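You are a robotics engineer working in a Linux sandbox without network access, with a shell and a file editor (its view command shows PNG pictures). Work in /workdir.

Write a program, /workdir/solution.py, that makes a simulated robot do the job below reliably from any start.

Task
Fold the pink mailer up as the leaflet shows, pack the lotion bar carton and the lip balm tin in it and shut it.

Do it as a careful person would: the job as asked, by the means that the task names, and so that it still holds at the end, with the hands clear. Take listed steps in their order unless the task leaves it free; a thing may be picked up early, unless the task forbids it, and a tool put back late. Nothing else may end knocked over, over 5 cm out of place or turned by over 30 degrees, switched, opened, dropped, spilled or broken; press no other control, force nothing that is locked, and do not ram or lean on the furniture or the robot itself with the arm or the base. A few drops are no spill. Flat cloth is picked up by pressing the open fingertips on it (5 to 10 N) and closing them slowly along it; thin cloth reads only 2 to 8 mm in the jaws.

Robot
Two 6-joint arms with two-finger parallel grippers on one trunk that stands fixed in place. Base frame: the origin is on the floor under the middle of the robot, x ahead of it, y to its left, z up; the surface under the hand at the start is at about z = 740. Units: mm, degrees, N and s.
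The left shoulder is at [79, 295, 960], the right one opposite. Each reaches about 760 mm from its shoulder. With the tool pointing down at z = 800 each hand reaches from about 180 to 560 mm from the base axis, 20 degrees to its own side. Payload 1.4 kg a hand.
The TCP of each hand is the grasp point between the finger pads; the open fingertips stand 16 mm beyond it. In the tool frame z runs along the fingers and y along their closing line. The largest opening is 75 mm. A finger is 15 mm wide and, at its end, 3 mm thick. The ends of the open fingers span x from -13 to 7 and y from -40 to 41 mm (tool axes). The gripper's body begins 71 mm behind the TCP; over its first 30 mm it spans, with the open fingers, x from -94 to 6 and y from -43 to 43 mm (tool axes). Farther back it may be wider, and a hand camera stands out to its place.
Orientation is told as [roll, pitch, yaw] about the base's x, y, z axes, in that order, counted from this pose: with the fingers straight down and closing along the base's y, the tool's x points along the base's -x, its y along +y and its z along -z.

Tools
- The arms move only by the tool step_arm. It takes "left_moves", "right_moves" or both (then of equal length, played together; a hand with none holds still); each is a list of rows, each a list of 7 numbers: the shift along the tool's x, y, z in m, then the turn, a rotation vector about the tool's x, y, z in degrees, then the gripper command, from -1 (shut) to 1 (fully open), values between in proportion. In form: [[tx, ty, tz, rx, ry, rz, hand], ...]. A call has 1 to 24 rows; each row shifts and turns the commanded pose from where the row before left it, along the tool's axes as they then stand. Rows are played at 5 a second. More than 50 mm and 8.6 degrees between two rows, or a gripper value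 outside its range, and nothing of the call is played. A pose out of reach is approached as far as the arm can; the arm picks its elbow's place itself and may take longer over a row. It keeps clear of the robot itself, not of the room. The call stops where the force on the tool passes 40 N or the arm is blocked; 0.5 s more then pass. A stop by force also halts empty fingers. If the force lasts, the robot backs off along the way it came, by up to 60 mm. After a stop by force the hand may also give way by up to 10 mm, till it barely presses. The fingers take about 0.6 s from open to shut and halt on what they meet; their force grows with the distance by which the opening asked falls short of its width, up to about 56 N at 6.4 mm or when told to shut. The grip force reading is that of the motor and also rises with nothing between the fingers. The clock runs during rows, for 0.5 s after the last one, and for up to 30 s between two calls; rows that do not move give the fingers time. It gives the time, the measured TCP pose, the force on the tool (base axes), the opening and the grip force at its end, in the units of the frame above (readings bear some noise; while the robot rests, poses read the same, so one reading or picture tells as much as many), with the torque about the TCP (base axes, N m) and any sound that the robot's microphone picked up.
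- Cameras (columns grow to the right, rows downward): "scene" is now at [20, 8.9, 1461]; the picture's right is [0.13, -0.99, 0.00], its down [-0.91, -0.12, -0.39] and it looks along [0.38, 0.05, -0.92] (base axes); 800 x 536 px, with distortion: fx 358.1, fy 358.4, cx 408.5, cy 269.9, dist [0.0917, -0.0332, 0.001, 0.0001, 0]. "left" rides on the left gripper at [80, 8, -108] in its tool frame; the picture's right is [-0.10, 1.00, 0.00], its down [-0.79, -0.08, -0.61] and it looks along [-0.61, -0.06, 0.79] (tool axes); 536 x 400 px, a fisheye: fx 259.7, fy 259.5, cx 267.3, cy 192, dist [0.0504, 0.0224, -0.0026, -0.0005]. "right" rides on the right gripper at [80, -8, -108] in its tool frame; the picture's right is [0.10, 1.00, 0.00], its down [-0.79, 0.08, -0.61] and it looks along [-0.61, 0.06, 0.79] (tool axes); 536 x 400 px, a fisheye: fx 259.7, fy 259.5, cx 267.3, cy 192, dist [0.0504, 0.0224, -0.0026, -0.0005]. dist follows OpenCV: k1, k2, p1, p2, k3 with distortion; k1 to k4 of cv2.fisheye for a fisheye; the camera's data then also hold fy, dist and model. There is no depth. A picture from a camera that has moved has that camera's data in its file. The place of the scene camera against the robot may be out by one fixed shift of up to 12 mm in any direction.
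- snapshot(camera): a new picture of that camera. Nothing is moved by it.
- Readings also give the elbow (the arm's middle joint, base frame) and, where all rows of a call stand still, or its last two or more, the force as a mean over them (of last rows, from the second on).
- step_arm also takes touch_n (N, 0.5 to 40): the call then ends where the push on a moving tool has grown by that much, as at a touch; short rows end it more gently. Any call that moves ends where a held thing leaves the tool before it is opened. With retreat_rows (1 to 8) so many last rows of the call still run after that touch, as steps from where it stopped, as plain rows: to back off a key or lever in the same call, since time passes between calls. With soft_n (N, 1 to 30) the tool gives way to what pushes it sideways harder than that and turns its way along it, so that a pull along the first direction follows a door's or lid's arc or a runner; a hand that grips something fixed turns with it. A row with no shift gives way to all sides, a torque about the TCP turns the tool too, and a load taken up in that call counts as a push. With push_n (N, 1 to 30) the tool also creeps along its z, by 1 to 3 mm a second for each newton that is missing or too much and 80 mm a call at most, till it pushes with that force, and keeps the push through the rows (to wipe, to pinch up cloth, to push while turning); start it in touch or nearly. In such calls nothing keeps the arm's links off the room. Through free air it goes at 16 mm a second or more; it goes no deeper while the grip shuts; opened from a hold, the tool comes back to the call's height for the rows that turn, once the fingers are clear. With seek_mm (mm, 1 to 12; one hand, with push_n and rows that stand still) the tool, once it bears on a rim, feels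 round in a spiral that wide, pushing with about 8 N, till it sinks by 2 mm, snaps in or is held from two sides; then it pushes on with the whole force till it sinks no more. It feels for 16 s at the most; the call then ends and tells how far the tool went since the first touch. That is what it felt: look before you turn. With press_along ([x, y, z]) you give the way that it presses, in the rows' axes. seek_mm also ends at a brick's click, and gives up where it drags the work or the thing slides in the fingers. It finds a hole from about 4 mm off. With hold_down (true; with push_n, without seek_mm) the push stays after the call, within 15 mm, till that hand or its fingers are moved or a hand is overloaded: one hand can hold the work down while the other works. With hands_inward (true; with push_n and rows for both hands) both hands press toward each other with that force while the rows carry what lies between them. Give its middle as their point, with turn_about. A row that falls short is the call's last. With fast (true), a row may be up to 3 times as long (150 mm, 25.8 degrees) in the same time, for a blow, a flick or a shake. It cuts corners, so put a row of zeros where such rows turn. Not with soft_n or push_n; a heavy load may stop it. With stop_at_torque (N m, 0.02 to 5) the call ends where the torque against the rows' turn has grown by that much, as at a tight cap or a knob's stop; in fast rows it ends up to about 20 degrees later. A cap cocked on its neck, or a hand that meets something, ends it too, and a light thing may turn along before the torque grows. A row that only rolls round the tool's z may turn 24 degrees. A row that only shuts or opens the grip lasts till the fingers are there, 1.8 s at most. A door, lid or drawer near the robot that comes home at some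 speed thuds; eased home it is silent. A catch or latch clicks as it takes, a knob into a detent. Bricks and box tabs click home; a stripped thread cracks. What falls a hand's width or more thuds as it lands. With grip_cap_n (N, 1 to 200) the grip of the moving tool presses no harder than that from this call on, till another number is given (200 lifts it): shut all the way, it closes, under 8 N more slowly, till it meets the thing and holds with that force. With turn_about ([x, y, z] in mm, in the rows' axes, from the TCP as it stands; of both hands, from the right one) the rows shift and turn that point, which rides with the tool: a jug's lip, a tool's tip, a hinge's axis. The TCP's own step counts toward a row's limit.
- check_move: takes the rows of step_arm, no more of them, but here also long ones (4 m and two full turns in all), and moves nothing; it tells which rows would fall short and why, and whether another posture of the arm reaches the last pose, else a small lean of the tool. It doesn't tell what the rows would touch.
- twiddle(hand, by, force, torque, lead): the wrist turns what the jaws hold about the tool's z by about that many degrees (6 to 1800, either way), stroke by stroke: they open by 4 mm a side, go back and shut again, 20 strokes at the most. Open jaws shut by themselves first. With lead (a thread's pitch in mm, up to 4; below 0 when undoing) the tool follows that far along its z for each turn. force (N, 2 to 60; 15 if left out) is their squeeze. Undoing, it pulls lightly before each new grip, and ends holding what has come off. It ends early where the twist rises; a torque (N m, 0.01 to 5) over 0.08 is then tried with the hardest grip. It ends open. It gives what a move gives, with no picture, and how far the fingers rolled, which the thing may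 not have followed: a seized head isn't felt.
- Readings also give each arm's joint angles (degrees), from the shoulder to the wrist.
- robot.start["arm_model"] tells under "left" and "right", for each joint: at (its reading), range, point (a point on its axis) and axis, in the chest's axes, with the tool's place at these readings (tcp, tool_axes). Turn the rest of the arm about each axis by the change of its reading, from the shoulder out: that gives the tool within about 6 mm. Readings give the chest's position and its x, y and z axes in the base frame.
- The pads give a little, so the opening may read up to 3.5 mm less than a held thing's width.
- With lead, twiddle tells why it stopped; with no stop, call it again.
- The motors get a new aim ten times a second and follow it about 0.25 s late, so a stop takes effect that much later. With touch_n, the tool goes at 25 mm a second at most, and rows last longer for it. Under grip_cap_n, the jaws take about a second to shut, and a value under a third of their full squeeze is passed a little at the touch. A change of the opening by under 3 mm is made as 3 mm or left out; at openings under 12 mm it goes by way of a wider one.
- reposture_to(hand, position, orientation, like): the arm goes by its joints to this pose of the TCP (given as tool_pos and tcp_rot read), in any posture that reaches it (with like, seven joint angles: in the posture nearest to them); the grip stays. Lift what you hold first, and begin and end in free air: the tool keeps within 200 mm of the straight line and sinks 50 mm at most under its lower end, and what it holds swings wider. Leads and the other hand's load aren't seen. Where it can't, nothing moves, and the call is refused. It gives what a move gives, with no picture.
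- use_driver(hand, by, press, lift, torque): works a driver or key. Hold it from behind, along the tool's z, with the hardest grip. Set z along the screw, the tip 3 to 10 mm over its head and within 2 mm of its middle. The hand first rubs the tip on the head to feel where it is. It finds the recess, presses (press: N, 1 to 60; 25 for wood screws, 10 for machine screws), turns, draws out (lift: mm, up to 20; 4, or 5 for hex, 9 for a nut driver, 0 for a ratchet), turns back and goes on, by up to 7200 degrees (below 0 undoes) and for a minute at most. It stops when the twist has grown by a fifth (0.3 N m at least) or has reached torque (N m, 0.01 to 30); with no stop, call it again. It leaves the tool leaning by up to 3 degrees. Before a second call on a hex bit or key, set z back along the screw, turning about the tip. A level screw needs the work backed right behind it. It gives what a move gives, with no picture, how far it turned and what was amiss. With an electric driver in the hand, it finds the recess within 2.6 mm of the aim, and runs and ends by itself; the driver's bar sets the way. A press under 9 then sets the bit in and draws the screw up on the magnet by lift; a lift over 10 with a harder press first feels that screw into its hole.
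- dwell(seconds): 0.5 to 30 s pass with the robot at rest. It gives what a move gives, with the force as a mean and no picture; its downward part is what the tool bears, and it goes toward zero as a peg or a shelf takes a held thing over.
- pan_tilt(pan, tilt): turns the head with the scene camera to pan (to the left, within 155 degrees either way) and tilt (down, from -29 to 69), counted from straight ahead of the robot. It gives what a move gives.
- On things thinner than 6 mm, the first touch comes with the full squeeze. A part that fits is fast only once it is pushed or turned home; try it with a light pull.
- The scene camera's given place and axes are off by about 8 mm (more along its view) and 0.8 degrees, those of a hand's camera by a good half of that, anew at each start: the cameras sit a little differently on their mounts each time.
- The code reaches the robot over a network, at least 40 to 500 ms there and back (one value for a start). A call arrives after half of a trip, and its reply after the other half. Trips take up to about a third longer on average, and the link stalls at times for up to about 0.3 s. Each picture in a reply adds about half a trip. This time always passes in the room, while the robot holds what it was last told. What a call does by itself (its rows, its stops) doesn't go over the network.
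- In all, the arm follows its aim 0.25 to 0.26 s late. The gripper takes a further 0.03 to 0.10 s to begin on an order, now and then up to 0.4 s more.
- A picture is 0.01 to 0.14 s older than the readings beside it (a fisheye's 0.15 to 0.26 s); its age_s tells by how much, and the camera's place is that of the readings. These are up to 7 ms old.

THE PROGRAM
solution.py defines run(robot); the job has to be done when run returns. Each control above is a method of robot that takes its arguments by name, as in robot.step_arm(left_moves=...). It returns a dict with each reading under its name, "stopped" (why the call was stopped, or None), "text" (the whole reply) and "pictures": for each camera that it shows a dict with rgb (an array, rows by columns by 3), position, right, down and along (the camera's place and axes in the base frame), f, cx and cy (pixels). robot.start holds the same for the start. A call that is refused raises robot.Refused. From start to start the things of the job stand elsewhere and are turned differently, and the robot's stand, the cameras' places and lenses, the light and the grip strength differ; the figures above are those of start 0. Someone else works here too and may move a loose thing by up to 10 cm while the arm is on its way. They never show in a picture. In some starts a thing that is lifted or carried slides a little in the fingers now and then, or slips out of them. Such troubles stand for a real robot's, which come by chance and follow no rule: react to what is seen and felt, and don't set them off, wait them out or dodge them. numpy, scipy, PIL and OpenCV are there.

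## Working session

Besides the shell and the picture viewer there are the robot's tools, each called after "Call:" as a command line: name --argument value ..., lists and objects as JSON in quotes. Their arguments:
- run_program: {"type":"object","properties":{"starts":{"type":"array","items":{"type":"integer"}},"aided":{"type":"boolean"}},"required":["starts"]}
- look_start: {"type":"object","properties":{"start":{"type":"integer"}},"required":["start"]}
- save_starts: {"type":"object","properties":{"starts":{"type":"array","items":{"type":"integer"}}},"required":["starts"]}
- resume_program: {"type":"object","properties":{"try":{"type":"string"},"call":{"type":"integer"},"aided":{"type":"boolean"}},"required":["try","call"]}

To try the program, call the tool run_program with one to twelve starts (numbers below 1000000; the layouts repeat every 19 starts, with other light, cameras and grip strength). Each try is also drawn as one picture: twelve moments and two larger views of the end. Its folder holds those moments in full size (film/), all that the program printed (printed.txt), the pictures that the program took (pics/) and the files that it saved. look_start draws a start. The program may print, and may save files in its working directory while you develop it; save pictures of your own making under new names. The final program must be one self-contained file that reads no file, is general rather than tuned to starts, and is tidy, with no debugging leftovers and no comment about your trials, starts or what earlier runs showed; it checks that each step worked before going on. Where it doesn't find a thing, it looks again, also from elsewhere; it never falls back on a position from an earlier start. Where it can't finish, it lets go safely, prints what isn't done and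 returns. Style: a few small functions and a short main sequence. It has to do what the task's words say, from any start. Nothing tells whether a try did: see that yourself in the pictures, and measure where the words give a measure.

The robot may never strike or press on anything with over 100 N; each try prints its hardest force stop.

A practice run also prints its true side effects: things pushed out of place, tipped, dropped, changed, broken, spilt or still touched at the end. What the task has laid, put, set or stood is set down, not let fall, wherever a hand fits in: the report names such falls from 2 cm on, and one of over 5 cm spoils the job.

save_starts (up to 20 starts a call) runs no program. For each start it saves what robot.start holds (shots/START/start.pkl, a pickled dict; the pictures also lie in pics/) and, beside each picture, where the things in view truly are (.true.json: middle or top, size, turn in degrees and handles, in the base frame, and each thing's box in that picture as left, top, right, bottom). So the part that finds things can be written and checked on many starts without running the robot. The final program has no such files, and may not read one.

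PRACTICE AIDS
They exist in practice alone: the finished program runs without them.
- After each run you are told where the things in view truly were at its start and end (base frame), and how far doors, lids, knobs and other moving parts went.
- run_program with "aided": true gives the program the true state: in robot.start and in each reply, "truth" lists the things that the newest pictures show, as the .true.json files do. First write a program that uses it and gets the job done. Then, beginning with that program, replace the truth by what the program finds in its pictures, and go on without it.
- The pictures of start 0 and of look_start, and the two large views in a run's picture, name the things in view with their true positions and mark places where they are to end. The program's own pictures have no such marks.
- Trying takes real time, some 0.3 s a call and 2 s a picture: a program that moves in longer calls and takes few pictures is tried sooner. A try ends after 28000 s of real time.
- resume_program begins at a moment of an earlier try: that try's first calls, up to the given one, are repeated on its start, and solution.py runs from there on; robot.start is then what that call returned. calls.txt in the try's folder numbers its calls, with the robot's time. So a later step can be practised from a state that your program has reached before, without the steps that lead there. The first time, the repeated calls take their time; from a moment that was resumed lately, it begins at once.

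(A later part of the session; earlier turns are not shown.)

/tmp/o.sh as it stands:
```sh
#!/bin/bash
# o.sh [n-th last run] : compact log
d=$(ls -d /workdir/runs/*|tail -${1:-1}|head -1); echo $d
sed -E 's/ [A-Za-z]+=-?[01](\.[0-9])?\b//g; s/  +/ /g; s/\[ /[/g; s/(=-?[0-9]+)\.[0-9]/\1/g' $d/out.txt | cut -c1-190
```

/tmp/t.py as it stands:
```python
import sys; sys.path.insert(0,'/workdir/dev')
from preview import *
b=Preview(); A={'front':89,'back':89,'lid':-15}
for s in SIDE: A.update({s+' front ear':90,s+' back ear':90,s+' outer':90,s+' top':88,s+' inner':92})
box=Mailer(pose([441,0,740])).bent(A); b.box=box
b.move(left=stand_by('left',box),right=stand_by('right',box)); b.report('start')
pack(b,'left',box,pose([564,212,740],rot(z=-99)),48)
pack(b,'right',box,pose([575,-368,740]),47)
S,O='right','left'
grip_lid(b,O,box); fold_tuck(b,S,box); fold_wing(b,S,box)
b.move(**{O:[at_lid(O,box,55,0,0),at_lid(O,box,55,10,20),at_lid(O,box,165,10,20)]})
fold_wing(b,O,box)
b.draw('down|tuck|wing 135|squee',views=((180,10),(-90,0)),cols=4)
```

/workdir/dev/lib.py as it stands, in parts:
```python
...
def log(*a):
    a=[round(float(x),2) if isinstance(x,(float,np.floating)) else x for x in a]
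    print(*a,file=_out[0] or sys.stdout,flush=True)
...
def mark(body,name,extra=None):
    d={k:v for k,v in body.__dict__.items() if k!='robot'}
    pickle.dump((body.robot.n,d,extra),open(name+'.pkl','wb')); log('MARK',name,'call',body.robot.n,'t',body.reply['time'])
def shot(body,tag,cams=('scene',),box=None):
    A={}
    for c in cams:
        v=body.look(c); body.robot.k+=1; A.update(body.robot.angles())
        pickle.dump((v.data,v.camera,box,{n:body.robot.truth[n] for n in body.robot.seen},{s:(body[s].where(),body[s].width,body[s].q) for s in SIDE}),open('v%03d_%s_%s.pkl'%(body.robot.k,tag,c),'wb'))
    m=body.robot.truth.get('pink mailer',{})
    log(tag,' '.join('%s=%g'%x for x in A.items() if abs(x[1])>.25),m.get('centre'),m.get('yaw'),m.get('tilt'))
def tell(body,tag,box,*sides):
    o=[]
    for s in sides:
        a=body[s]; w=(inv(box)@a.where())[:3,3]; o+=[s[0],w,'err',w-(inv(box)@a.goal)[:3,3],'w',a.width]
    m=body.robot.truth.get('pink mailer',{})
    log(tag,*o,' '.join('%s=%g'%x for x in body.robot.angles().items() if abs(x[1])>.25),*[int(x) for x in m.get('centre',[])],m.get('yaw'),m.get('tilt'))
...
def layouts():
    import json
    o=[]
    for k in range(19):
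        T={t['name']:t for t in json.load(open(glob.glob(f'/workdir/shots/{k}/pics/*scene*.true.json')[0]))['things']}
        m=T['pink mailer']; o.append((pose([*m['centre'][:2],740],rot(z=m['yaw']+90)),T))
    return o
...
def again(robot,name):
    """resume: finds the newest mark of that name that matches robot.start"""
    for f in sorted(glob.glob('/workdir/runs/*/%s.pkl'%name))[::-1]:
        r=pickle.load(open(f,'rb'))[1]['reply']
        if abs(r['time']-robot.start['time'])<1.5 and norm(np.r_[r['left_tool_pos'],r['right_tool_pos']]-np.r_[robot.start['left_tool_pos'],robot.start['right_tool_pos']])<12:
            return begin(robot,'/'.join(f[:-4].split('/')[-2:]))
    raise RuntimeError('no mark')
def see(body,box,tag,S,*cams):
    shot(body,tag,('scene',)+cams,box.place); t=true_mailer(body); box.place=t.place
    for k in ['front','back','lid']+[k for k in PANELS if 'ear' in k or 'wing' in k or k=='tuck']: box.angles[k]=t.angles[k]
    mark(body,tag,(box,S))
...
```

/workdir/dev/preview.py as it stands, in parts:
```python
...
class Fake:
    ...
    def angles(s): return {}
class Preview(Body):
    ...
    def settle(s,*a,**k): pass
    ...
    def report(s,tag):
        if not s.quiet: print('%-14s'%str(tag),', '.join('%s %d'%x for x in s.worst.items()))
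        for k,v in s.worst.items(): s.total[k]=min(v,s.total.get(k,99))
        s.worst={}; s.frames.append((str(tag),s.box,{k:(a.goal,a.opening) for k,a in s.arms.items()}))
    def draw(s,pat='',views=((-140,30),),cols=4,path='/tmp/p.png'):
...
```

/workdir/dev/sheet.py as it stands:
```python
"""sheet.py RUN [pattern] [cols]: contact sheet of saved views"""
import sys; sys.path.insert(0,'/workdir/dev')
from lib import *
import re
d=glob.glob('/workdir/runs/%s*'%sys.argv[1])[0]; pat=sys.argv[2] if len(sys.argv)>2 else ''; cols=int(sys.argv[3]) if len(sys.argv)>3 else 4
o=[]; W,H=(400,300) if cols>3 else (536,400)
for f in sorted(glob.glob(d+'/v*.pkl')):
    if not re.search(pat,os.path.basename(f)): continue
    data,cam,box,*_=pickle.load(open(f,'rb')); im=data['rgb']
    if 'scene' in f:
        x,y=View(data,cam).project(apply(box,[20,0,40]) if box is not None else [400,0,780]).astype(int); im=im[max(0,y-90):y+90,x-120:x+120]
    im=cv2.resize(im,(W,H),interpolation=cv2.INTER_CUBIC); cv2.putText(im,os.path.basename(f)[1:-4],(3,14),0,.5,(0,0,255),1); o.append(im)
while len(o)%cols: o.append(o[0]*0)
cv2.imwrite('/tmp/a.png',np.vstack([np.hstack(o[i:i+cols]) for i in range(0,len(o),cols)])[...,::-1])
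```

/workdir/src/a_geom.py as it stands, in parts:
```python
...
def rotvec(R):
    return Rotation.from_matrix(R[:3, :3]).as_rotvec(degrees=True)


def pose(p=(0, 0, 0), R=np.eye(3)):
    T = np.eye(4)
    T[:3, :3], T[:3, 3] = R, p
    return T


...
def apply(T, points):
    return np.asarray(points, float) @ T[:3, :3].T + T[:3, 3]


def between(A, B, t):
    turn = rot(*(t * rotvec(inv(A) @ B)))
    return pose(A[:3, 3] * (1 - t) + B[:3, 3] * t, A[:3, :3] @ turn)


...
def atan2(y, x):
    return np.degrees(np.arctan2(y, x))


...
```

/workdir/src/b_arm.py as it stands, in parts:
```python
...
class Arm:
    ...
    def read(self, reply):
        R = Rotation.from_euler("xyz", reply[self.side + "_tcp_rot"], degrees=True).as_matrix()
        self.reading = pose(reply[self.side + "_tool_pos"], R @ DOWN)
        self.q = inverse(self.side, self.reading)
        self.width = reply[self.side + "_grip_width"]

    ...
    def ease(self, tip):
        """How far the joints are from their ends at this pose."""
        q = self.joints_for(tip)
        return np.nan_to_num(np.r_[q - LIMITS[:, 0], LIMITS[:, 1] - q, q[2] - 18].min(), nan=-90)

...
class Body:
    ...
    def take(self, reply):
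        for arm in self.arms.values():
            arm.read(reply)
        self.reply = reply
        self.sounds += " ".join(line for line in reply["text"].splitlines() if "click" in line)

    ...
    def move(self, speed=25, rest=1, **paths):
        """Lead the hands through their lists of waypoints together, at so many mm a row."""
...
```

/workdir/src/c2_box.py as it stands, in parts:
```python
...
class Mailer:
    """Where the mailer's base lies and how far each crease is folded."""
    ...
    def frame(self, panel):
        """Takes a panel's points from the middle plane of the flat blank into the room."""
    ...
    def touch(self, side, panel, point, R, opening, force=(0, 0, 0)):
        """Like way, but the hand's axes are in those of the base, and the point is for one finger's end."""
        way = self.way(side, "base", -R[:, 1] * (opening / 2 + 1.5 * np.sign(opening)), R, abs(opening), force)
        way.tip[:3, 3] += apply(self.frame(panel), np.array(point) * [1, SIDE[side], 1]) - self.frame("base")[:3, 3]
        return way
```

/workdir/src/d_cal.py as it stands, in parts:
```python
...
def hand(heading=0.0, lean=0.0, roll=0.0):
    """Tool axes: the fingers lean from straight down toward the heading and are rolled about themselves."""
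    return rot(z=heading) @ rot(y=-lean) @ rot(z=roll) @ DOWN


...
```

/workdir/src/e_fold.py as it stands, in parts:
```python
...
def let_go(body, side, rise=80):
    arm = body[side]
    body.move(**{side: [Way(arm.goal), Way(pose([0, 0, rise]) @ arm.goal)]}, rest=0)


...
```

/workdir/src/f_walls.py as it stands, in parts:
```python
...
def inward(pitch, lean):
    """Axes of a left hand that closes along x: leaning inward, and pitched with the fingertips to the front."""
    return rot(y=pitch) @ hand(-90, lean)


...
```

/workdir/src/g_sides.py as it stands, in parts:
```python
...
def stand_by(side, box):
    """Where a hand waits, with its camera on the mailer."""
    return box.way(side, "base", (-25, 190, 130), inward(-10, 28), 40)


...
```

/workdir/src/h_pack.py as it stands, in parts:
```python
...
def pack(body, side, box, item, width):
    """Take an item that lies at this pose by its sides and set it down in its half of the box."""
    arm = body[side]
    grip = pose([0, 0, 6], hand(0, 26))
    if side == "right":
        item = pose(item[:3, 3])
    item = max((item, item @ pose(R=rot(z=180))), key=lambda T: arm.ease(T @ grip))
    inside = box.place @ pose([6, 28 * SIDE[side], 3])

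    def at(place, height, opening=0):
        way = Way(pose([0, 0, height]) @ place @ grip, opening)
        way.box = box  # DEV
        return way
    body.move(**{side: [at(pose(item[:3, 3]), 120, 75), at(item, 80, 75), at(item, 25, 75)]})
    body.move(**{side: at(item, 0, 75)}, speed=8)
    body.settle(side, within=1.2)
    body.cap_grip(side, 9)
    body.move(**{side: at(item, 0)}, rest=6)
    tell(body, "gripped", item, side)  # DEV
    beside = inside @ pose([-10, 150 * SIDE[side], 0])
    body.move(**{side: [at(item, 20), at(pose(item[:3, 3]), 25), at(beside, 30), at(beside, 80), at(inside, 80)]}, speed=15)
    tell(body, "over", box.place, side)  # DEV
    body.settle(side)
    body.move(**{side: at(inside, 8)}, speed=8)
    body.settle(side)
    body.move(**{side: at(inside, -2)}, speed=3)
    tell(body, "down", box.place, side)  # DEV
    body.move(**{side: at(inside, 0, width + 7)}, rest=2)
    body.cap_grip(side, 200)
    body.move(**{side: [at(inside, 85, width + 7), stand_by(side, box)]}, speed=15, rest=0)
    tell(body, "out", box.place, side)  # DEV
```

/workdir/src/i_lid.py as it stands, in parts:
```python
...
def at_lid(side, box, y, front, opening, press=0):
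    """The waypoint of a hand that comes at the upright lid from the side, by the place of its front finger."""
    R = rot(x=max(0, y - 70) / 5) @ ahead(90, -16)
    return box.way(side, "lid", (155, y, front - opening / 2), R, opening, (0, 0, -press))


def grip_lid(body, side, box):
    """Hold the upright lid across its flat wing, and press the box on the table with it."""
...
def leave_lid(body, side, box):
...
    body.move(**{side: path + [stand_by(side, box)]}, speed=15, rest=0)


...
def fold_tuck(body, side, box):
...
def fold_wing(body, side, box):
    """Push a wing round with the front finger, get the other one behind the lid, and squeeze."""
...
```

```bash
cd /workdir; python3 - <<'E'
s=open('src/h_pack.py').read()
s=s.replace('[at(inside, 80, width + 7), stand_by','[at(inside, 85, width + 7), stand_by').replace('6, 29 * SIDE','6, 28 * SIDE')
open('src/h_pack.py','w').write(s)
s=open('dev/lib.py').read()
s=s.replace("if 'ear' in k]","if 'ear' in k or 'wing' in k or k=='tuck']")
s+='''def true_item(body,name):
    t=body.robot.truth[name]; return body.to_mine@pose([*t['centre'][:2],740],rot(z=t['yaw']))
def items(body,box):
    for n in ('lotion bar carton','lip balm tin'):
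        t=body.robot.truth[n]; T=inv(box.place)@true_item(body,n); log(n,T[:2,3],rotvec(T)[2],t['tilt'],t['foot_top_z'])
'''
open('dev/lib.py','w').write(s)
E
cat src/i_lid.py | head -30
cat > solution.py <<'E'
import sys; sys.path.insert(0,'/workdir/dev')
from lib import *
@quiet
def run(robot):
    body,(box,S)=again(robot,'leftwall'); S,O='right','left'; see(body,box,'go',S)
    pack(body,'left',box,true_item(body,'lotion bar carton'),48); see(body,box,'carton',S); items(body,box)
    pack(body,'right',box,true_item(body,'lip balm tin'),47); see(body,box,'packed',S); items(body,box)
    grip_lid(body,O,box); see(body,box,'lidheld',S,S)
    fold_tuck(body,S,box); see(body,box,'tuck',S,S)
    fold_wing(body,S,box); shot(body,'wing1'); mark(body,'wing1',(box,S))
    body.move(**{O:[at_lid(O,box,55,0,0),at_lid(O,box,55,10,20),at_lid(O,box,110,10,20),at_lid(O,box,165,10,20)]},speed=15)
    fold_wing(body,O,box); shot(body,'wing2')
    leave_lid(body,O,box); leave_lid(body,S,box); see(body,box,'wings',S,S,O)
E
```

```text
# ---------------------------------------------------------------- the lid

def at_lid(side, box, y, front, opening, press=0):
    """The waypoint of a hand that comes at the upright lid from the side, by the place of its front finger."""
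    R = rot(x=max(0, y - 70) / 5) @ ahead(90, -16)
    return box.way(side, "lid", (155, y, front - opening / 2), R, opening, (0, 0, -press))


def grip_lid(body, side, box):
    """Hold the upright lid across its flat wing, and press the box on the table with it."""
    body.move(**{side: [at_lid(side, box, y, 20, 40) for y in (165, 110, 55)]}, speed=20)
    body.settle(side, within=1)
    box.angles["lid"] = -8
    body.move(**{side: at_lid(side, box, 55, 0, 0)}, rest=3)
    body.move(**{side: at_lid(side, box, 55, 0, 0, 10)})
    tell(body, "lid held", box.frame("lid"), side)  # DEV


def leave_lid(body, side, box):
    path = [at_lid(side, box, *row) for row in ((55, 0, 0), (56, 30, 36), (75, 42, 50), (130, 42, 50))]
    body.move(**{side: path + [stand_by(side, box)]}, speed=15, rest=0)


TUCK_SWEEP = [(angle, 6, (x, 15, -3), inward(pitch, lean), 0)
              for angle, x, pitch, lean in ((0, 256, -15, 62), (45, 254, -15, 55), (90, 252, -20, 45), (130, 252, -30, 40))]


def fold_tuck(body, side, box):
```

Call:
resume_program --try "068_start7" --call 252 --aided true

```text
start 7: the program ran to its end; ended at 485 s after 1 calls; force stops 0; side effects: none; picture: runs/069_start7/film.png
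truly, at the start (base frame, mm): pink mailer middle [451.0, -112.0, 741.0], turned -119.0 degrees; lotion bar carton middle [564.0, 212.0, 749.0], turned -99.0 degrees; pink mailer inside top [454.0, -114.0, 743.0], turned -119.0 degrees; lip balm tin middle [575.0, -368.0, 748.0], turned -84.0 degrees; pink mailer right inner wall middle [360.0, -274.0, 741.0], turned to -0.0 degrees (shut 90.0, open 0.0); pink mailer right wall top middle [376.0, -245.0, 741.0], turned to -0.0 degrees (shut 90.0, open 0.0); pink mailer right outer wall middle [393.0, -216.0, 741.0], turned to -0.0 degrees (shut 90.0, open 0.0); pink mailer right back ear middle [469.0, -245.0, 741.0], turned to 0.0 degrees (shut 90.0, open 0.0)
truly, at the end (base frame, mm): pink mailer middle [441.0, 0.0, 741.0], turned -90.0 degrees; lotion bar carton middle [564.0, 212.0, 749.0], turned -99.0 degrees; pink mailer inside top [445.0, 0.0, 743.0], turned -90.0 degrees; lip balm tin middle [575.0, -368.0, 748.0], turned -84.0 degrees; pink mailer right wall top middle [441.0, -85.0, 803.0], turned to 86.3 degrees (shut 90.0, open 0.0); pink mailer right lid wing middle [507.0, -100.0, 851.0], turned to 1.3 degrees (shut 90.0, open 0.0); pink mailer left lid wing middle [509.0, 99.0, 850.0], turned to -0.0 degrees (shut 90.0, open 0.0); pink mailer left wall top middle [442.0, 85.0, 803.0], turned to 81.0 degrees (shut 90.0, open 0.0); pink mailer right outer wall middle [441.0, -89.0, 772.0], turned to 89.5 degrees (shut 90.0, open 0.0); pink mailer right inner wall middle [441.0, -82.0, 773.0], turned to 93.0 degrees (shut 90.0, open 0.0); pink mailer left outer wall middle [442.0, 88.0, 772.0], turned to 89.6 degrees (shut 90.0, open 0.0); pink mailer left front ear middle [413.0, 85.0, 771.0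], turned to 89.4 degrees (shut 90.0, open 0.0); pink mailer left inner wall middle [442.0, 81.0, 774.0], turned to 98.2 degrees (shut 90.0, open 0.0); pink mailer left back ear middle [471.0, 85.0, 771.0], turned to 89.4 degrees (shut 90.0, open 0.0); pink mailer lid middle [508.0, -1.0, 850.0], turned to -16.0 degrees (shut 90.0, open 0.0); pink mailer front wall middle [389.0, 0.0, 772.0], turned to 89.1 degrees (shut 90.0, open 0.0)
truly, parts that move: pink mailer right inner wall turns from 90 (shut) to 0 (open) degrees: -0 at the start, -0 to 109 on the way, 93 at the end; pink mailer right wall top turns from 90 (shut) to 0 (open) degrees: -0 at the start, -0 to 98.1 on the way, 86.3 at the end; pink mailer right outer wall turns from 90 (shut) to 0 (open) degrees: -0 at the start, -0 to 90.2 on the way, 89.5 at the end; pink mailer right back ear turns from 90 (shut) to 0 (open) degrees: 0 at the start, 0 to 0 on the way, 0 at the end; pink mailer right front ear turns from 90 (shut) to 0 (open) degrees: 89.3 at the start, 89.3 to 89.7 on the way, 89.4 at the end; pink mailer left front ear turns from 90 (shut) to 0 (open) degrees: 85.3 at the start, 82.7 to 89.8 on the way, 89.4 at the end; pink mailer front wall turns from 90 (shut) to 0 (open) degrees: 87.4 at the start, 87.4 to 89.1 on the way, 89.1 at the end; pink mailer left back ear turns from 90 (shut) to 0 (open) degrees: 89.1 at the start, 89 to 89.8 on the way, 89.4 at the end
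```

```bash
cd /workdir; /tmp/o.sh | sed -E 's/([0-9])\.[0-9]/\1/g; s/ [LR](fe|be|o|t|i)=[0-9]+//g'; python3 dev/sheet.py 069 '' 4
```

```text
/workdir/runs/069_start7
go F=89 lid=-16 [441, 0, 741] -90 0
MARK go call 253 t 483
File "b_arm.py", line 165, in move | aims.append({side: (self[side].row(p.tip, p.force, p.opening), p.opening) for side, p in points.items()}) | File "b_arm.py", line 92, in row | raise Fail
lib.Failed: a pose is out of the left arm's reach
```

```bash
cd /workdir; cat > /tmp/t4.py <<'E'
import sys; sys.path.insert(0,'/workdir/dev')
from preview import *
b=Preview(); a=b['left']
for k,(M,T) in enumerate(layouts()):
    t=T['lotion bar carton']; o=[]
    for flip in (0,180):
        it=pose([*t['centre'][:2],740],rot(z=t['yaw']+flip))
        o.append([int(min(a.ease(pose([0,0,h])@it@pose([0,0,6],hand(0,l))) for h in (0,35))) for l in (24,10,0,-12,-25)])
    print(k,t['centre'][:2],t['yaw'],*o)
E
python3 /tmp/t4.py
```

```text
0 [354.0, 320.0] -67.0 [42, 46, 51, 46, 37] [1, 11, 17, 25, 33]
1 [462.0, 233.0] -62.0 [60, 47, 36, 23, 5] [-15, -8, -3, 0, 4]
2 [415.0, 339.0] -85.0 [21, 28, 34, 40, 43] [23, 31, 36, 42, 41]
3 [511.0, 355.0] -98.0 [7, 14, 18, 23, 28] [39, 35, 30, 23, 11]
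4 [462.0, 334.0] -61.0 [49, 45, 39, 29, 17] [-2, 5, 10, 15, 20]
5 [542.0, 263.0] -123.0 [-6, 0, 4, 8, 11] [44, 31, 20, -90, -90]
6 [503.0, 255.0] -74.0 [46, 38, 31, 21, 6] [0, 7, 11, 16, 20]
7 [564.0, 212.0] -99.0 [16, 18, 17, 13, -90] [14, 17, 18, 15, 8]
8 [591.0, 256.0] -73.0 [26, -90, -90, -90, -90] [-90, -90, 10, 14, 18]
9 [458.0, 422.0] -90.0 [5, 12, 17, 22, 27] [41, 42, 37, 30, 20]
10 [431.0, 224.0] -102.0 [22, 29, 34, 40, 40] [23, 30, 35, 41, 39]
11 [417.0, 217.0] -107.0 [18, 26, 31, 37, 43] [26, 34, 38, 43, 38]
12 [442.0, 267.0] -100.0 [17, 24, 29, 35, 41] [28, 35, 39, 41, 35]
13 [469.0, 363.0] -80.0 [24, 31, 35, 38, 34] [21, 28, 33, 38, 36]
14 [443.0, 299.0] -100.0 [12, 20, 25, 30, 36] [33, 40, 43, 39, 31]
15 [438.0, 383.0] -123.0 [-23, -16, -12, -7, -4] [59, 50, 39, 24, 6]
16 [459.0, 332.0] -81.0 [27, 34, 38, 38, 33] [18, 25, 30, 35, 40]
17 [500.0, 229.0] -60.0 [56, 41, 29, 11, -90] [-16, -10, -6, -2, 0]
18 [443.0, 364.0] -81.0 [22, 29, 34, 39, 39] [23, 30, 35, 40, 38]
```

```bash
cd /workdir; python3 - <<'E'
s=open('src/h_pack.py').read()
s=s.replace('hand(0, 26)','hand(0, 24)')
s=s.replace('''    body.move(**{side: [at(pose(item[:3, 3]), 120, 75), at(item, 80, 75), at(item, 25, 75)]})''','''    beside = pose([430, 260 * SIDE[side], TABLE])
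    turned = pose(beside[:3, 3], item[:3, :3])
    body.move(**{side: [at(beside, 90, 75), at(turned, 50, 75), at(item, 30, 75)]})''')
s=s.replace('''    beside = inside @ pose([-10, 150 * SIDE[side], 0])
''','')
s=s.replace('at(pose(item[:3, 3]), 25), at(beside, 30), at(beside, 80), at(inside, 80)','at(turned, 20), at(beside, 20), at(between(beside, inside, 0.45), 80), at(inside, 80)')
open('src/h_pack.py','w').write(s)
E
python3 /tmp/t.py | head -9
```

```text
start          
gripped        far -636
over           far -619
down           
out            l finger/left top 0
gripped        far -629
over           far -629
down           
out            r finger/right inner 0
```

Call:
resume_program --try "068_start7" --call 252 --aided true

```text
start 7: the program ran to its end; ended at 662 s after 101 calls; force stops 0; side effects: none; picture: runs/070_start7/film.png
truly, at the start (base frame, mm): pink mailer middle [451.0, -112.0, 741.0], turned -119.0 degrees; lotion bar carton middle [564.0, 212.0, 749.0], turned -99.0 degrees; pink mailer inside top [454.0, -114.0, 743.0], turned -119.0 degrees; lip balm tin middle [575.0, -368.0, 748.0], turned -84.0 degrees; pink mailer right inner wall middle [360.0, -274.0, 741.0], turned to -0.0 degrees (shut 90.0, open 0.0); pink mailer right wall top middle [376.0, -245.0, 741.0], turned to -0.0 degrees (shut 90.0, open 0.0); pink mailer right outer wall middle [393.0, -216.0, 741.0], turned to -0.0 degrees (shut 90.0, open 0.0); pink mailer right back ear middle [469.0, -245.0, 741.0], turned to 0.0 degrees (shut 90.0, open 0.0)
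truly, at the end (base frame, mm): pink mailer middle [438.0, 2.0, 741.0], turned -91.0 degrees; lotion bar carton middle [444.0, 29.0, 752.0], turned -2.0 degrees; pink mailer inside top [442.0, 2.0, 743.0], turned -91.0 degrees; lip balm tin middle [446.0, -29.0, 751.0], turned -86.0 degrees; pink mailer left wall top middle [440.0, 87.0, 803.0], turned to 81.1 degrees (shut 90.0, open 0.0); pink mailer right wall top middle [436.0, -83.0, 803.0], turned to 86.3 degrees (shut 90.0, open 0.0); pink mailer left lid wing middle [483.0, 74.0, 857.0], turned to 99.6 degrees (shut 90.0, open 0.0); pink mailer right lid wing middle [479.0, -71.0, 856.0], turned to 103.6 degrees (shut 90.0, open 0.0); pink mailer left outer wall middle [440.0, 91.0, 772.0], turned to 89.6 degrees (shut 90.0, open 0.0); pink mailer left front ear middle [411.0, 88.0, 771.0], turned to 89.5 degrees (shut 90.0, open 0.0); pink mailer right outer wall middle [436.0, -86.0, 772.0], turned to 89.6 degrees (shut 90.0, open 0.0); pink mailer right front ear middle [407.0, -82.0, 771.0], turned to 89.4 degrees (shut 90.0, open 0.0); pink mailer left inner wall middle [440.0, 83.0, 774.0], turned to 98.2 degrees (shut 90.0, open 0.0); pink mailer right inner wall middle [436.0, -79.0, 773.0], turned to 93.0 degrees (shut 90.0, open 0.0); pink mailer tuck flap middle [493.0, 1.0, 914.0], turned to 69.7 degrees (shut 90.0, open 0.0); pink mailer lid middle [502.0, 0.0, 851.0], turned to -15.9 degrees (shut 90.0, open 0.0)
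truly, parts that move: pink mailer right inner wall turns from 90 (shut) to 0 (open) degrees: -0 at the start, -0 to 93 on the way, 93 at the end; pink mailer right wall top turns from 90 (shut) to 0 (open) degrees: -0 at the start, -0 to 86.3 on the way, 86.3 at the end; pink mailer right outer wall turns from 90 (shut) to 0 (open) degrees: -0 at the start, -0 to 89.6 on the way, 89.6 at the end; pink mailer right back ear turns from 90 (shut) to 0 (open) degrees: 0 at the start, 0 to 0 on the way, 0 at the end; pink mailer right lid wing turns from 90 (shut) to 0 (open) degrees: 1.3 at the start, 1.3 to 172 on the way, 103.6 at the end; pink mailer left lid wing turns from 90 (shut) to 0 (open) degrees: -0 at the start, -0.6 to 172 on the way, 99.6 at the end; pink mailer left wall top turns from 90 (shut) to 0 (open) degrees: 81 at the start, 81 to 81.1 on the way, 81.1 at the end; pink mailer right front ear turns from 90 (shut) to 0 (open) degrees: 89.4 at the start, 89.4 to 89.4 on the way, 89.4 at the end
```

```bash
cd /workdir; cat > /tmp/q.sh <<'E'
#!/bin/bash
/tmp/o.sh $1 | sed -E 's/([0-9])\.[0-9]*/\1/g; s/ [LR](fe|be|o|t|i)=[0-9]+//g'
E
chmod +x /tmp/q.sh; /tmp/q.sh; python3 dev/sheet.py 070 '' 4
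```

```text
/workdir/runs/070_start7
go F=89 lid=-16 [441, 0, 741] -90 0
MARK go call 253 t 483
gripped l [-3 2 6] err [-3 2 0] w 47 F=89 lid=-16 441 0 741 -90 0
over l [3 27 88] err [-2 -0 -0] w 47 F=89 B=89 lid=-16 441 0 741 -90 0
down l [5 27 8] err [-0 -0 1] w 47 F=89 B=89 lid=-16 441 0 741 -90 0
out l [-21 193 129] err [3 3 -2] w 40 F=89 lid=-16 441 0 741 -90 0
carton F=89 lid=-16 [441, 0, 741] -90 0
MARK carton call 278 t 535
lotion bar carton [5 27] -0 0 [743, 762]
lip balm tin [135 -367 ] -83 0 [740, 757]
gripped r [-1 -2 6] err [-1 -2 0] w 46 F=89 B=89 lid=-16 441 0 741 -90 0
over r [0 -27 87] err [-5 0 -1] w 46 F=89 B=89 lid=-16 441 0 741 -90 0
down r [5 -31 7] err [-1 -3 0] w 46 F=89 B=89 lid=-17 441 0 742 -90 0
out r [-26 -191 132] err [-1 -1 1] w 39 F=89 lid=-18 442 0 741 -90 0
packed F=89 lid=-18 [442, 0, 741] -90 0
MARK packed call 302 t 581
lotion bar carton [5 27] -0 0 [743, 762]
lip balm tin [9 -30] -84 0 [743, 760]
lid held l [149 58 1] err [-5 3 1] w 2 F=89 B=90 lid=-9 439 0 741 -90 0
lidheld F=89 B=90 lid=-9 [439, 0, 741] -90 0
MARK lidheld call 311 t 593
behind tuck r [255 -12 -20] err [-0 2 4] w 0 F=89 B=90 lid=-9 439 0 741 -90 0
 sweep 15 0 f 0 r [260 -19 -16] err [4 -4 -13] w 0 F=89 B=90 lid=-9 tuck=7 439 0 741 -90 0
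 sweep 15 0 f 2 r [260 -19 -15] err [5 -4 -12] w 0 F=89 B=90 lid=-9 tuck=8 439 0 741 -90 0
 sweep 15 3 f 5 r [260 -19 -11] err [5 -4 -8] w 0 F=89 B=90 lid=-9 tuck=12 439 0 741 -90 0
 sweep 18 18 f 6 r [259 -19 -3] err [4 -4 -0] w 0 F=89 B=90 lid=-9 tuck=22 439 0 741 -90 0
 sweep 33 44 f 6 r [256 -17 5] err [1 -2 8] w 0 F=89 B=90 lid=-9 tuck=45 439 0 741 -90 0
 sweep 59 56 f 4 r [254 -16 -4] err [1 -1 -1] w 0 F=89 B=90 lid=-9 tuck=60 439 0 741 -90 0
 sweep 71 78 f 4 r [252 -16 1] err [0 -1 4] w 0 F=89 B=90 lid=-9 tuck=83 439 0 741 -91 0
 sweep 93 106 f 3 r [262 -13 6] err [10 2 9] w 0 F=89 B=90 lid=-9 tuck=108 439 0 741 -91 0
 sweep 121 122 f 1 r [260 -13 -2] err [8 1 0] w 0 B=90 lid=-9 tuck=127 439 0 742 -91 0
 sweep 130 127 f 1 r [260 -13 -4] err [8 1 -1] w 0 B=90 lid=-9 tuck=132 439 0 742 -90 0
tuck in r [184 -13 40] err [-4 1 7] w 0 B=90 lid=-9 tuck=132 439 0 742 -90 0
tuck F=89 B=90 lid=-9 tuck=69 [439, 0, 741] -90 0
MARK tuck call 325 t 615
behind wing r [154 -118 -15] err [-0 -1 -1] w 5 B=90 lid=-9 tuck=69 439 0 741 -91 0
wing 0 r [153 -119 -4] err [-1 -2 -1] w 5 B=90 lid=-9 tuck=69 Rw=8 439 0 741 -91 0
wing 25 r [153 -117 -0] err [-2 -5 -5] w 22 B=90 lid=-9 tuck=69 Rw=23 439 0 741 -91 0
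wing 50 r [153 -113 2] err [-1 -11 -7] w 39 B=90 lid=-9 tuck=69 Rw=41 438 0 741 -91 0
wing 75 r [152 -100 4] err [-2 -13 -9] w 48 B=90 lid=-9 tuck=69 Rw=65 438 0 741 -91 0
wing 100 r [151 -79 11] err [-3 -9 -3] w 48 B=90 lid=-9 tuck=69 Rw=97 438 0 741 -91 0
wing 120 r [152 -66 10] err [-2 -9 -1] w 42 B=90 lid=-9 tuck=69 Rw=120 438 0 741 -91 0
wing 135 r [151 -55 13] err [-3 -6 2] w 33 B=90 lid=-9 tuck=69 Rw=135 438 0 741 -91 0
squeezed r [151 -55 4] err [-3 0 4] w 5 B=90 lid=-10 tuck=69 Lw=2 Rw=172 437 0 742 -91 0
wing1 B=90 lid=-10 tuck=69 Lw=2 Rw=172 [437, 0, 742] -91 0
MARK wing1 call 336 t 632
behind wing l [157 120 -18] err [2 2 -3] w 6 B=90 lid=-10 tuck=69 Rw=172 438 0 741 -92 0
wing 0 l [150 120 -8] err [-4 3 -5] w 6 B=90 lid=-10 tuck=69 Lw=10 Rw=172 438 0 742 -92 0
wing 25 l [151 119 -3] err [-3 6 -8] w 22 B=90 lid=-10 tuck=69 Lw=24 Rw=172 438 0 741 -92 0
wing 50 l [151 113 0 ] err [-3 11 -9] w 39 B=90 lid=-10 tuck=69 Lw=44 Rw=172 438 0 742 -92 0
wing 75 l [154 97 3] err [-0 10 -9] w 48 B=90 lid=-10 tuck=69 Lw=69 Rw=172 438 0 741 -92 0
wing 100 l [154 79 5] err [-0 8 -8] w 48 B=90 lid=-10 tuck=69 Lw=96 Rw=172 438 0 742 -92 0
wing 120 l [153 66 7] err [-1 8 -4] w 42 B=90 lid=-10 tuck=69 Lw=118 Rw=172 438 0 742 -92 0
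wing 135 l [153 57 8] err [-1 7 -2] w 32 B=90 lid=-10 tuck=69 Lw=132 Rw=172 439 1 742 -92 0
squeezed l [154 57 1] err [-0 2 1] w 5 B=90 lid=-10 tuck=69 Lw=172 Rw=172 436 0 742 -91 0
wing2 B=90 lid=-10 tuck=69 Lw=172 Rw=172 [436, 0, 742] -91 0
wings tuck=69 Lw=99 Rw=103 lid=-15 [438, 2, 741] -91 0
MARK wings call 353 t 661
```

View /tmp/a.png

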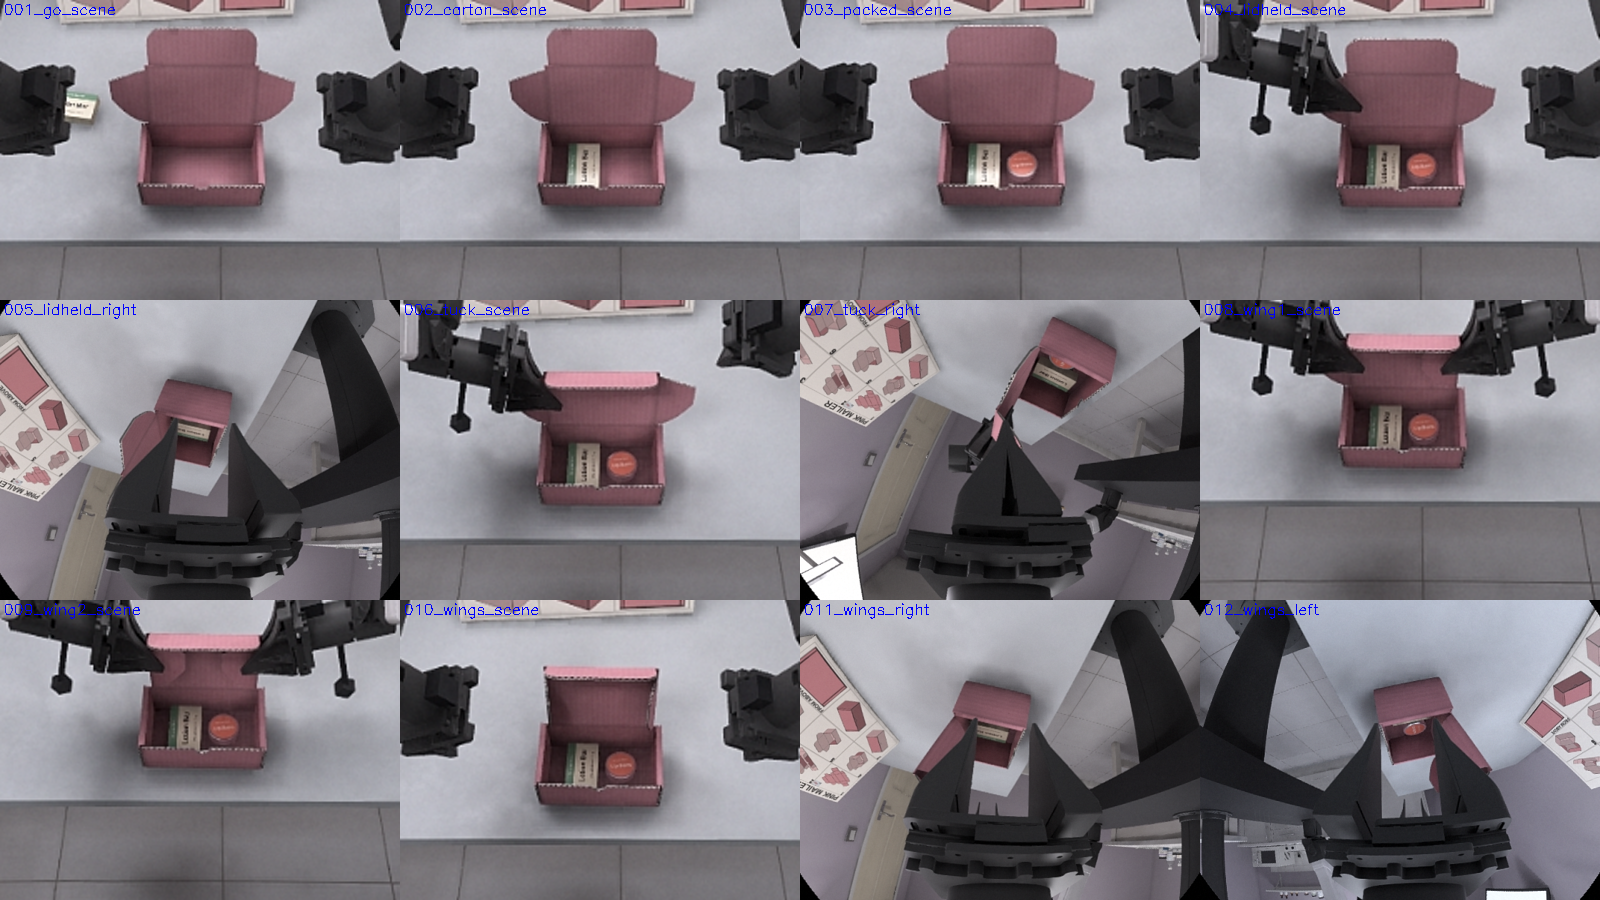

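```bash
cd /workdir; cat >> src/i_lid.py <<'E'


def hold_side(body, side, box):
    """Hold the box down with both fingertips on top of a side wall."""
    def at(y, z, press=0):
        return box.way(side, "base", (-12, y, z), inward(0, 56), 60, (0, -press / 7, -press))
    body.move(**{side: [at(120, 80), at(84, 73)]})
    body.settle(side)
    body.move(**{side: [at(84, 68), at(84, 68, 14)]}, speed=3)
    tell(body, "side held", box.place, side)  # DEV


# Angles of the lid and the tuck flap, each finger's distance from the crease between them, the push on the flap.
CLOSING = [(40, 48, 20, 52, 0), (40, 58, 22, 44, 0), (40, 75, 24, 42, 0.5), (42, 100, 26, 40, 2), (46, 120, 28, 37, 3),
           (56, 120, 28, 35, 3), (66, 114, 28, 30, 2.5)]


def shut_lid(body, side, box):
    """Lower the lid with one finger while the other bends the tuck flap in behind the front wall."""
    def behind(lid, x, gap=0, y=-20, opening=75, pitch=5, push=0):
        bent = box.bent({"lid": lid})
        way = bent.touch(side, "lid", (x, y, -2 - gap), inward(pitch, 42), opening)
        way.force[:3] = push * bent.frame("lid")[:3, 2]
        return way

    def fork(lid, tuck, on_lid, on_tuck, push):
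        bent = box.bent({"lid": lid, "tuck": tuck})
        frames = [inv(box.frame("base")) @ bent.frame(panel) for panel in ("lid", "tuck")]
        rear, front = apply(frames[0], [212 - on_lid, -20, -2]), apply(frames[1], [212 + on_tuck, -20, -2])
        x, _, z = rear - front
        return bent.way(side, "base", (rear + front) / 2 + [0, 0, 3], inward(-atan2(z, x), 42), np.hypot(x, z),
                        0.7 * frames[0][:3, 2] + push * frames[1][:3, 2])
    lid = box.angles["lid"]
    body.move(**{side: [behind(lid, 260, 8, 130, pitch=-10), behind(lid, 260, 4, pitch=-5), behind(lid, 192, 9)]}, speed=20)
    tell(body, "astride", box.place, side)  # DEV
    body.move(**{side: [behind(a, 192, push=0.7) for a in (lid, 5, 22, 40)]}, speed=8)
    tell(body, "tilted", box.place, side)  # DEV
    for row in CLOSING:
        body.move(**{side: fork(*row)}, speed=4)
        tell(body, "fork %d %d" % row[:2], box.place, side, OTHER[side])  # DEV
    box.angles["tuck"] = 100
    for lid, opening, pitch, push in ((68, 60, -20, 1), (78, 60, -5, 2), (86, 60, 0, 4), (90, 60, 0, 7)):
        body.move(**{side: behind(lid, 186, 3, -20, opening, pitch, push)}, speed=4)
        tell(body, "down %d" % lid, box.place, side, OTHER[side])  # DEV
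    box.angles.update(lid=90, tuck=90)
E
cat > /tmp/t.py <<'E'
import sys; sys.path.insert(0,'/workdir/dev')
from preview import *
b=Preview(); A={'front':89,'back':89,'lid':-15,'tuck':70}
for s in SIDE: A.update({s+' front ear':90,s+' back ear':90,s+' outer':90,s+' top':88,s+' inner':92,s+' wing':95})
box=Mailer(pose([441,0,740])).bent(A); b.box=box
b.move(left=stand_by('left',box),right=stand_by('right',box)); b.report('start')
S,O='right','left'
hold_side(b,O,box); shut_lid(b,S,box)
b.draw('astr|tilted|40 75|46 120|66 114|down 78',views=((180,10),(-90,0)),cols=4)
E
python3 /tmp/t.py
```

```text
start          
side held      
astride        
tilted         r tip/lid -24, r tip/tuck -4, r finger/lid -6, r finger/tuck -4
fork 40 48     r tip/lid -22
fork 40 58     
fork 40 75     
fork 42 100    
fork 46 120    r tip/tuck -19
fork 56 120    r tip/tuck -21
fork 66 114    r tip/tuck -26
down 68        
down 78        
down 86        
down 90        
```

View /tmp/p.png

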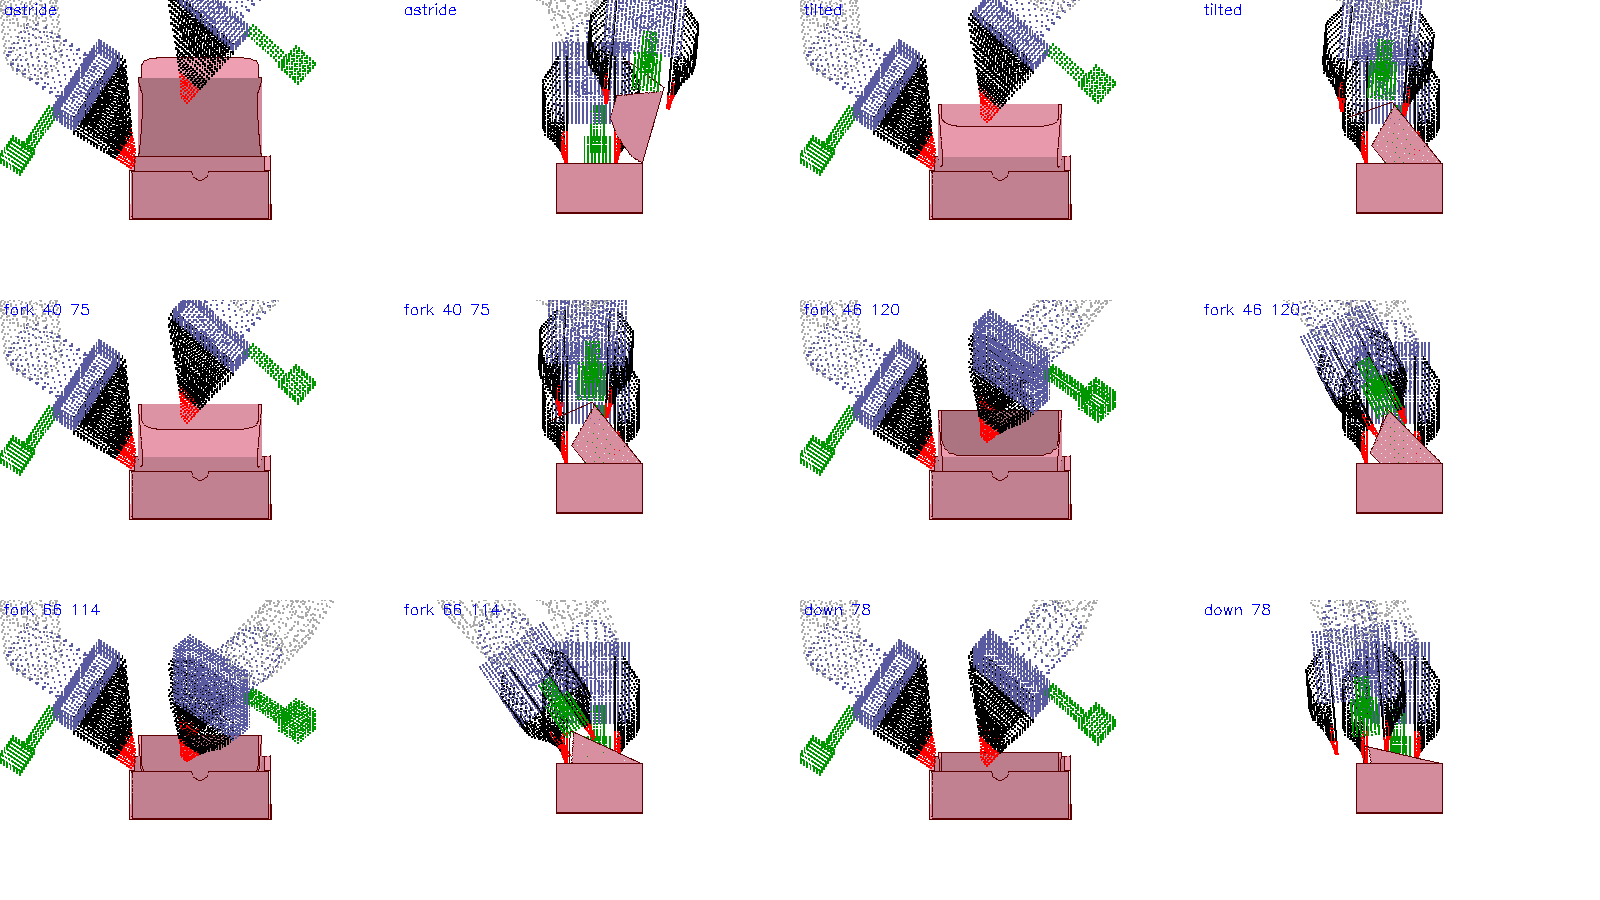

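```bash
cd /workdir; cat > solution.py <<'E'
import sys; sys.path.insert(0,'/workdir/dev')
from lib import *
@quiet
def run(robot):
    body,(box,S)=again(robot,'wings'); O=OTHER[S]; see(body,box,'go',S)
    hold_side(body,O,box); see(body,box,'sideheld',S)
    shut_lid(body,S,box); shot(body,'pressed',('scene',O))
    let_go(body,S,70); shot(body,'free',('scene',O))
    let_go(body,O,40); body.move(left=stand_by('left',box),right=stand_by('right',box))
    body.take(body.robot.dwell(seconds=5)); see(body,box,'shut',S,S,O)
E
```

```text
(no output)
```

Call:
resume_program --try "070_start7" --call 353 --aided true

```text
start 7: the program ran to its end; ended at 716 s after 34 calls; force stops 0; side effects: mailer lid is still touched; mailer flap is still touched; picture: runs/071_start7/film.png
truly, at the start (base frame, mm): pink mailer middle [451.0, -112.0, 741.0], turned -119.0 degrees; lotion bar carton middle [564.0, 212.0, 749.0], turned -99.0 degrees; pink mailer inside top [454.0, -114.0, 743.0], turned -119.0 degrees; lip balm tin middle [575.0, -368.0, 748.0], turned -84.0 degrees; pink mailer right inner wall middle [360.0, -274.0, 741.0], turned to -0.0 degrees (shut 90.0, open 0.0); pink mailer right wall top middle [376.0, -245.0, 741.0], turned to -0.0 degrees (shut 90.0, open 0.0); pink mailer right outer wall middle [393.0, -216.0, 741.0], turned to -0.0 degrees (shut 90.0, open 0.0); pink mailer right back ear middle [469.0, -245.0, 741.0], turned to 0.0 degrees (shut 90.0, open 0.0)
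truly, at the end (base frame, mm): pink mailer middle [393.0, -210.0, 752.0], turned -95.0 degrees; lotion bar carton middle [403.0, -182.0, 759.0], turned -4.0 degrees; pink mailer inside top [397.0, -211.0, 753.0], turned -95.0 degrees; lip balm tin middle [409.0, -241.0, 765.0], turned -88.0 degrees; pink mailer tuck flap middle [408.0, -193.0, 910.0], turned to 85.3 degrees (shut 90.0, open 0.0); pink mailer lid middle [440.0, -201.0, 862.0], turned to 5.2 degrees (shut 90.0, open 0.0); pink mailer left lid wing middle [424.0, -127.0, 851.0], turned to 99.4 degrees (shut 90.0, open 0.0); pink mailer right lid wing middle [413.0, -271.0, 868.0], turned to 103.2 degrees (shut 90.0, open 0.0); pink mailer left wall top middle [400.0, -119.0, 803.0], turned to 81.2 degrees (shut 90.0, open 0.0); pink mailer back wall middle [444.0, -211.0, 782.0], turned to 90.4 degrees (shut 90.0, open 0.0); pink mailer left inner wall middle [400.0, -126.0, 774.0], turned to 98.0 degrees (shut 90.0, open 0.0); pink mailer right wall top middle [387.0, -288.0, 823.0], turned to 86.3 degrees (shut 90.0, open 0.0); pink mailer left back ear middle [428.0, -125.0, 771.0], turned to 89.5 degrees (shut 90.0, open 0.0); pink mailer front wall middle [342.0, -203.0, 782.0], turned to 89.5 degrees (shut 90.0, open 0.0); pink mailer left outer wall middle [400.0, -119.0, 772.0], turned to 89.6 degrees (shut 90.0, open 0.0); pink mailer left front ear middle [371.0, -121.0, 771.0], turned to 89.4 degrees (shut 90.0, open 0.0)
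truly, parts that move: pink mailer right inner wall turns from 90 (shut) to 0 (open) degrees: -0 at the start, -0 to 93 on the way, 93 at the end; pink mailer right wall top turns from 90 (shut) to 0 (open) degrees: -0 at the start, -0 to 86.3 on the way, 86.3 at the end; pink mailer right outer wall turns from 90 (shut) to 0 (open) degrees: -0 at the start, -0 to 89.6 on the way, 89.6 at the end; pink mailer right back ear turns from 90 (shut) to 0 (open) degrees: 0 at the start, 0 to 0 on the way, 0 at the end; pink mailer right lid wing turns from 90 (shut) to 0 (open) degrees: 1.3 at the start, 1.3 to 172 on the way, 103.2 at the end; pink mailer left lid wing turns from 90 (shut) to 0 (open) degrees: -0 at the start, -0.6 to 172 on the way, 99.4 at the end; pink mailer left wall top turns from 90 (shut) to 0 (open) degrees: 81 at the start, 81 to 81.2 on the way, 81.2 at the end; pink mailer right front ear turns from 90 (shut) to 0 (open) degrees: 89.4 at the start, 89.4 to 89.4 on the way, 89.4 at the end
```

```bash
cd /workdir; /tmp/q.sh; python3 dev/sheet.py 071 '' 3
```

```text
/workdir/runs/071_start7
go lid=-15 tuck=69 Lw=99 Rw=103 [438, 2, 741] -91 0
MARK go call 354 t 661
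side held l [-9 87 69] err [2 3 -0] w 60 F=89 B=90 lid=-15 tuck=69 Lw=99 Rw=103 438 2 741 -91 0
sideheld F=89 B=90 lid=-15 tuck=69 Lw=99 Rw=103 [438, 2, 741] -91 0
MARK sideheld call 361 t 671
astride r [42 19 138 ] err [-1 -1 -1] w 75 F=89 B=90 lid=-15 tuck=69 Lw=99 Rw=103 438 2 741 -91 0
tilted r [-21 15 127] err [16 -4 0] w 75 F=89 B=91 lid=29 tuck=69 Lw=99 Rw=103 438 2 741 -91 0
fork 40 48 r [-8 16 137] err [24 -3 2] w 69 l [-13 87 67] err [-1 3 -1] w 60 F=89 B=91 lid=17 tuck=75 Lw=99 Rw=103 436 0 742 
 STOP stopped in row 3 (right hand): the held thing left the tool; the commanded pose is now the measured one
fork 40 58 r [-0 15 138 ] err [27 -4 7 ] w 60 l [-15 87 67] err [-2 3 -1] w 60 F=89 B=91 lid=5 tuck=95 Lw=99 Rw=103 425 1 741 -9
fork 40 75 r [-2 15 133 ] err [22 -4 8] w 56 l [-15 87 67] err [-3 3 -2] w 60 F=89 B=91 lid=8 tuck=102 Lw=99 Rw=103 424 1 741 -
fork 42 100 r [-3 15 124] err [16 -4 10] w 52 l [-15 87 67] err [-3 3 -2] w 60 F=89 B=91 lid=13 tuck=113 Lw=99 Rw=103 424 0 74
fork 46 120 r [-10 15 117] err [5 -4 10] w 52 l [-15 87 67] err [-3 3 -2] w 60 F=89 B=90 lid=22 tuck=115 Lw=99 Rw=103 424 0 74
fork 56 120 r [-17 16 109] err [4 -3 13] w 52 l [-15 87 67] err [-3 3 -2] w 60 F=89 B=89 lid=32 tuck=115 Lw=99 Rw=103 424 0 7
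fork 66 114 r [-17 16 107] err [10 -3 21] w 52 l [-15 87 67] err [-3 3 -2] w 60 F=89 B=88 lid=35 tuck=115 Lw=99 Rw=103 424 0 
down 68 r [-26 23 104] err [18 3 21 ] w 60 l [-15 87 67] err [-3 3 -2] w 60 F=89 B=91 lid=32 tuck=69 Lw=99 Rw=103 424 0 741 -9
down 78 r [-11 23 108] err [39 3 29] w 60 l [-15 87 67] err [-3 3 -2] w 60 F=89 B=91 lid=20 tuck=75 Lw=99 Rw=103 424 0 741 -9
down 86 r [-5 24 103] err [47 4 31] w 60 l [-15 87 67] err [-3 3 -2] w 60 F=89 B=91 lid=16 tuck=83 Lw=99 Rw=103 424 0 741 -93
down 90 r [-5 25 104] err [48 5 37] w 60 l [-15 87 67 ] err [-3 3 -2] w 60 F=89 B=91 lid=16 tuck=83 Lw=99 Rw=103 424 0 741 -93
pressed F=89 B=91 lid=16 tuck=83 Lw=99 Rw=103 [424, 0, 741] -93 0
 STOP stopped in row 6 (right hand): the held thing left the tool; the commanded pose is now the measured one
free F=89 B=91 lid=10 tuck=68 Lw=99 Rw=103 [384, -6, 741] -94 0
shut F=89 B=90 lid=5 tuck=85 Lw=99 Rw=103 [393, -210, 752] -95 7
MARK shut call 387 t 715
```

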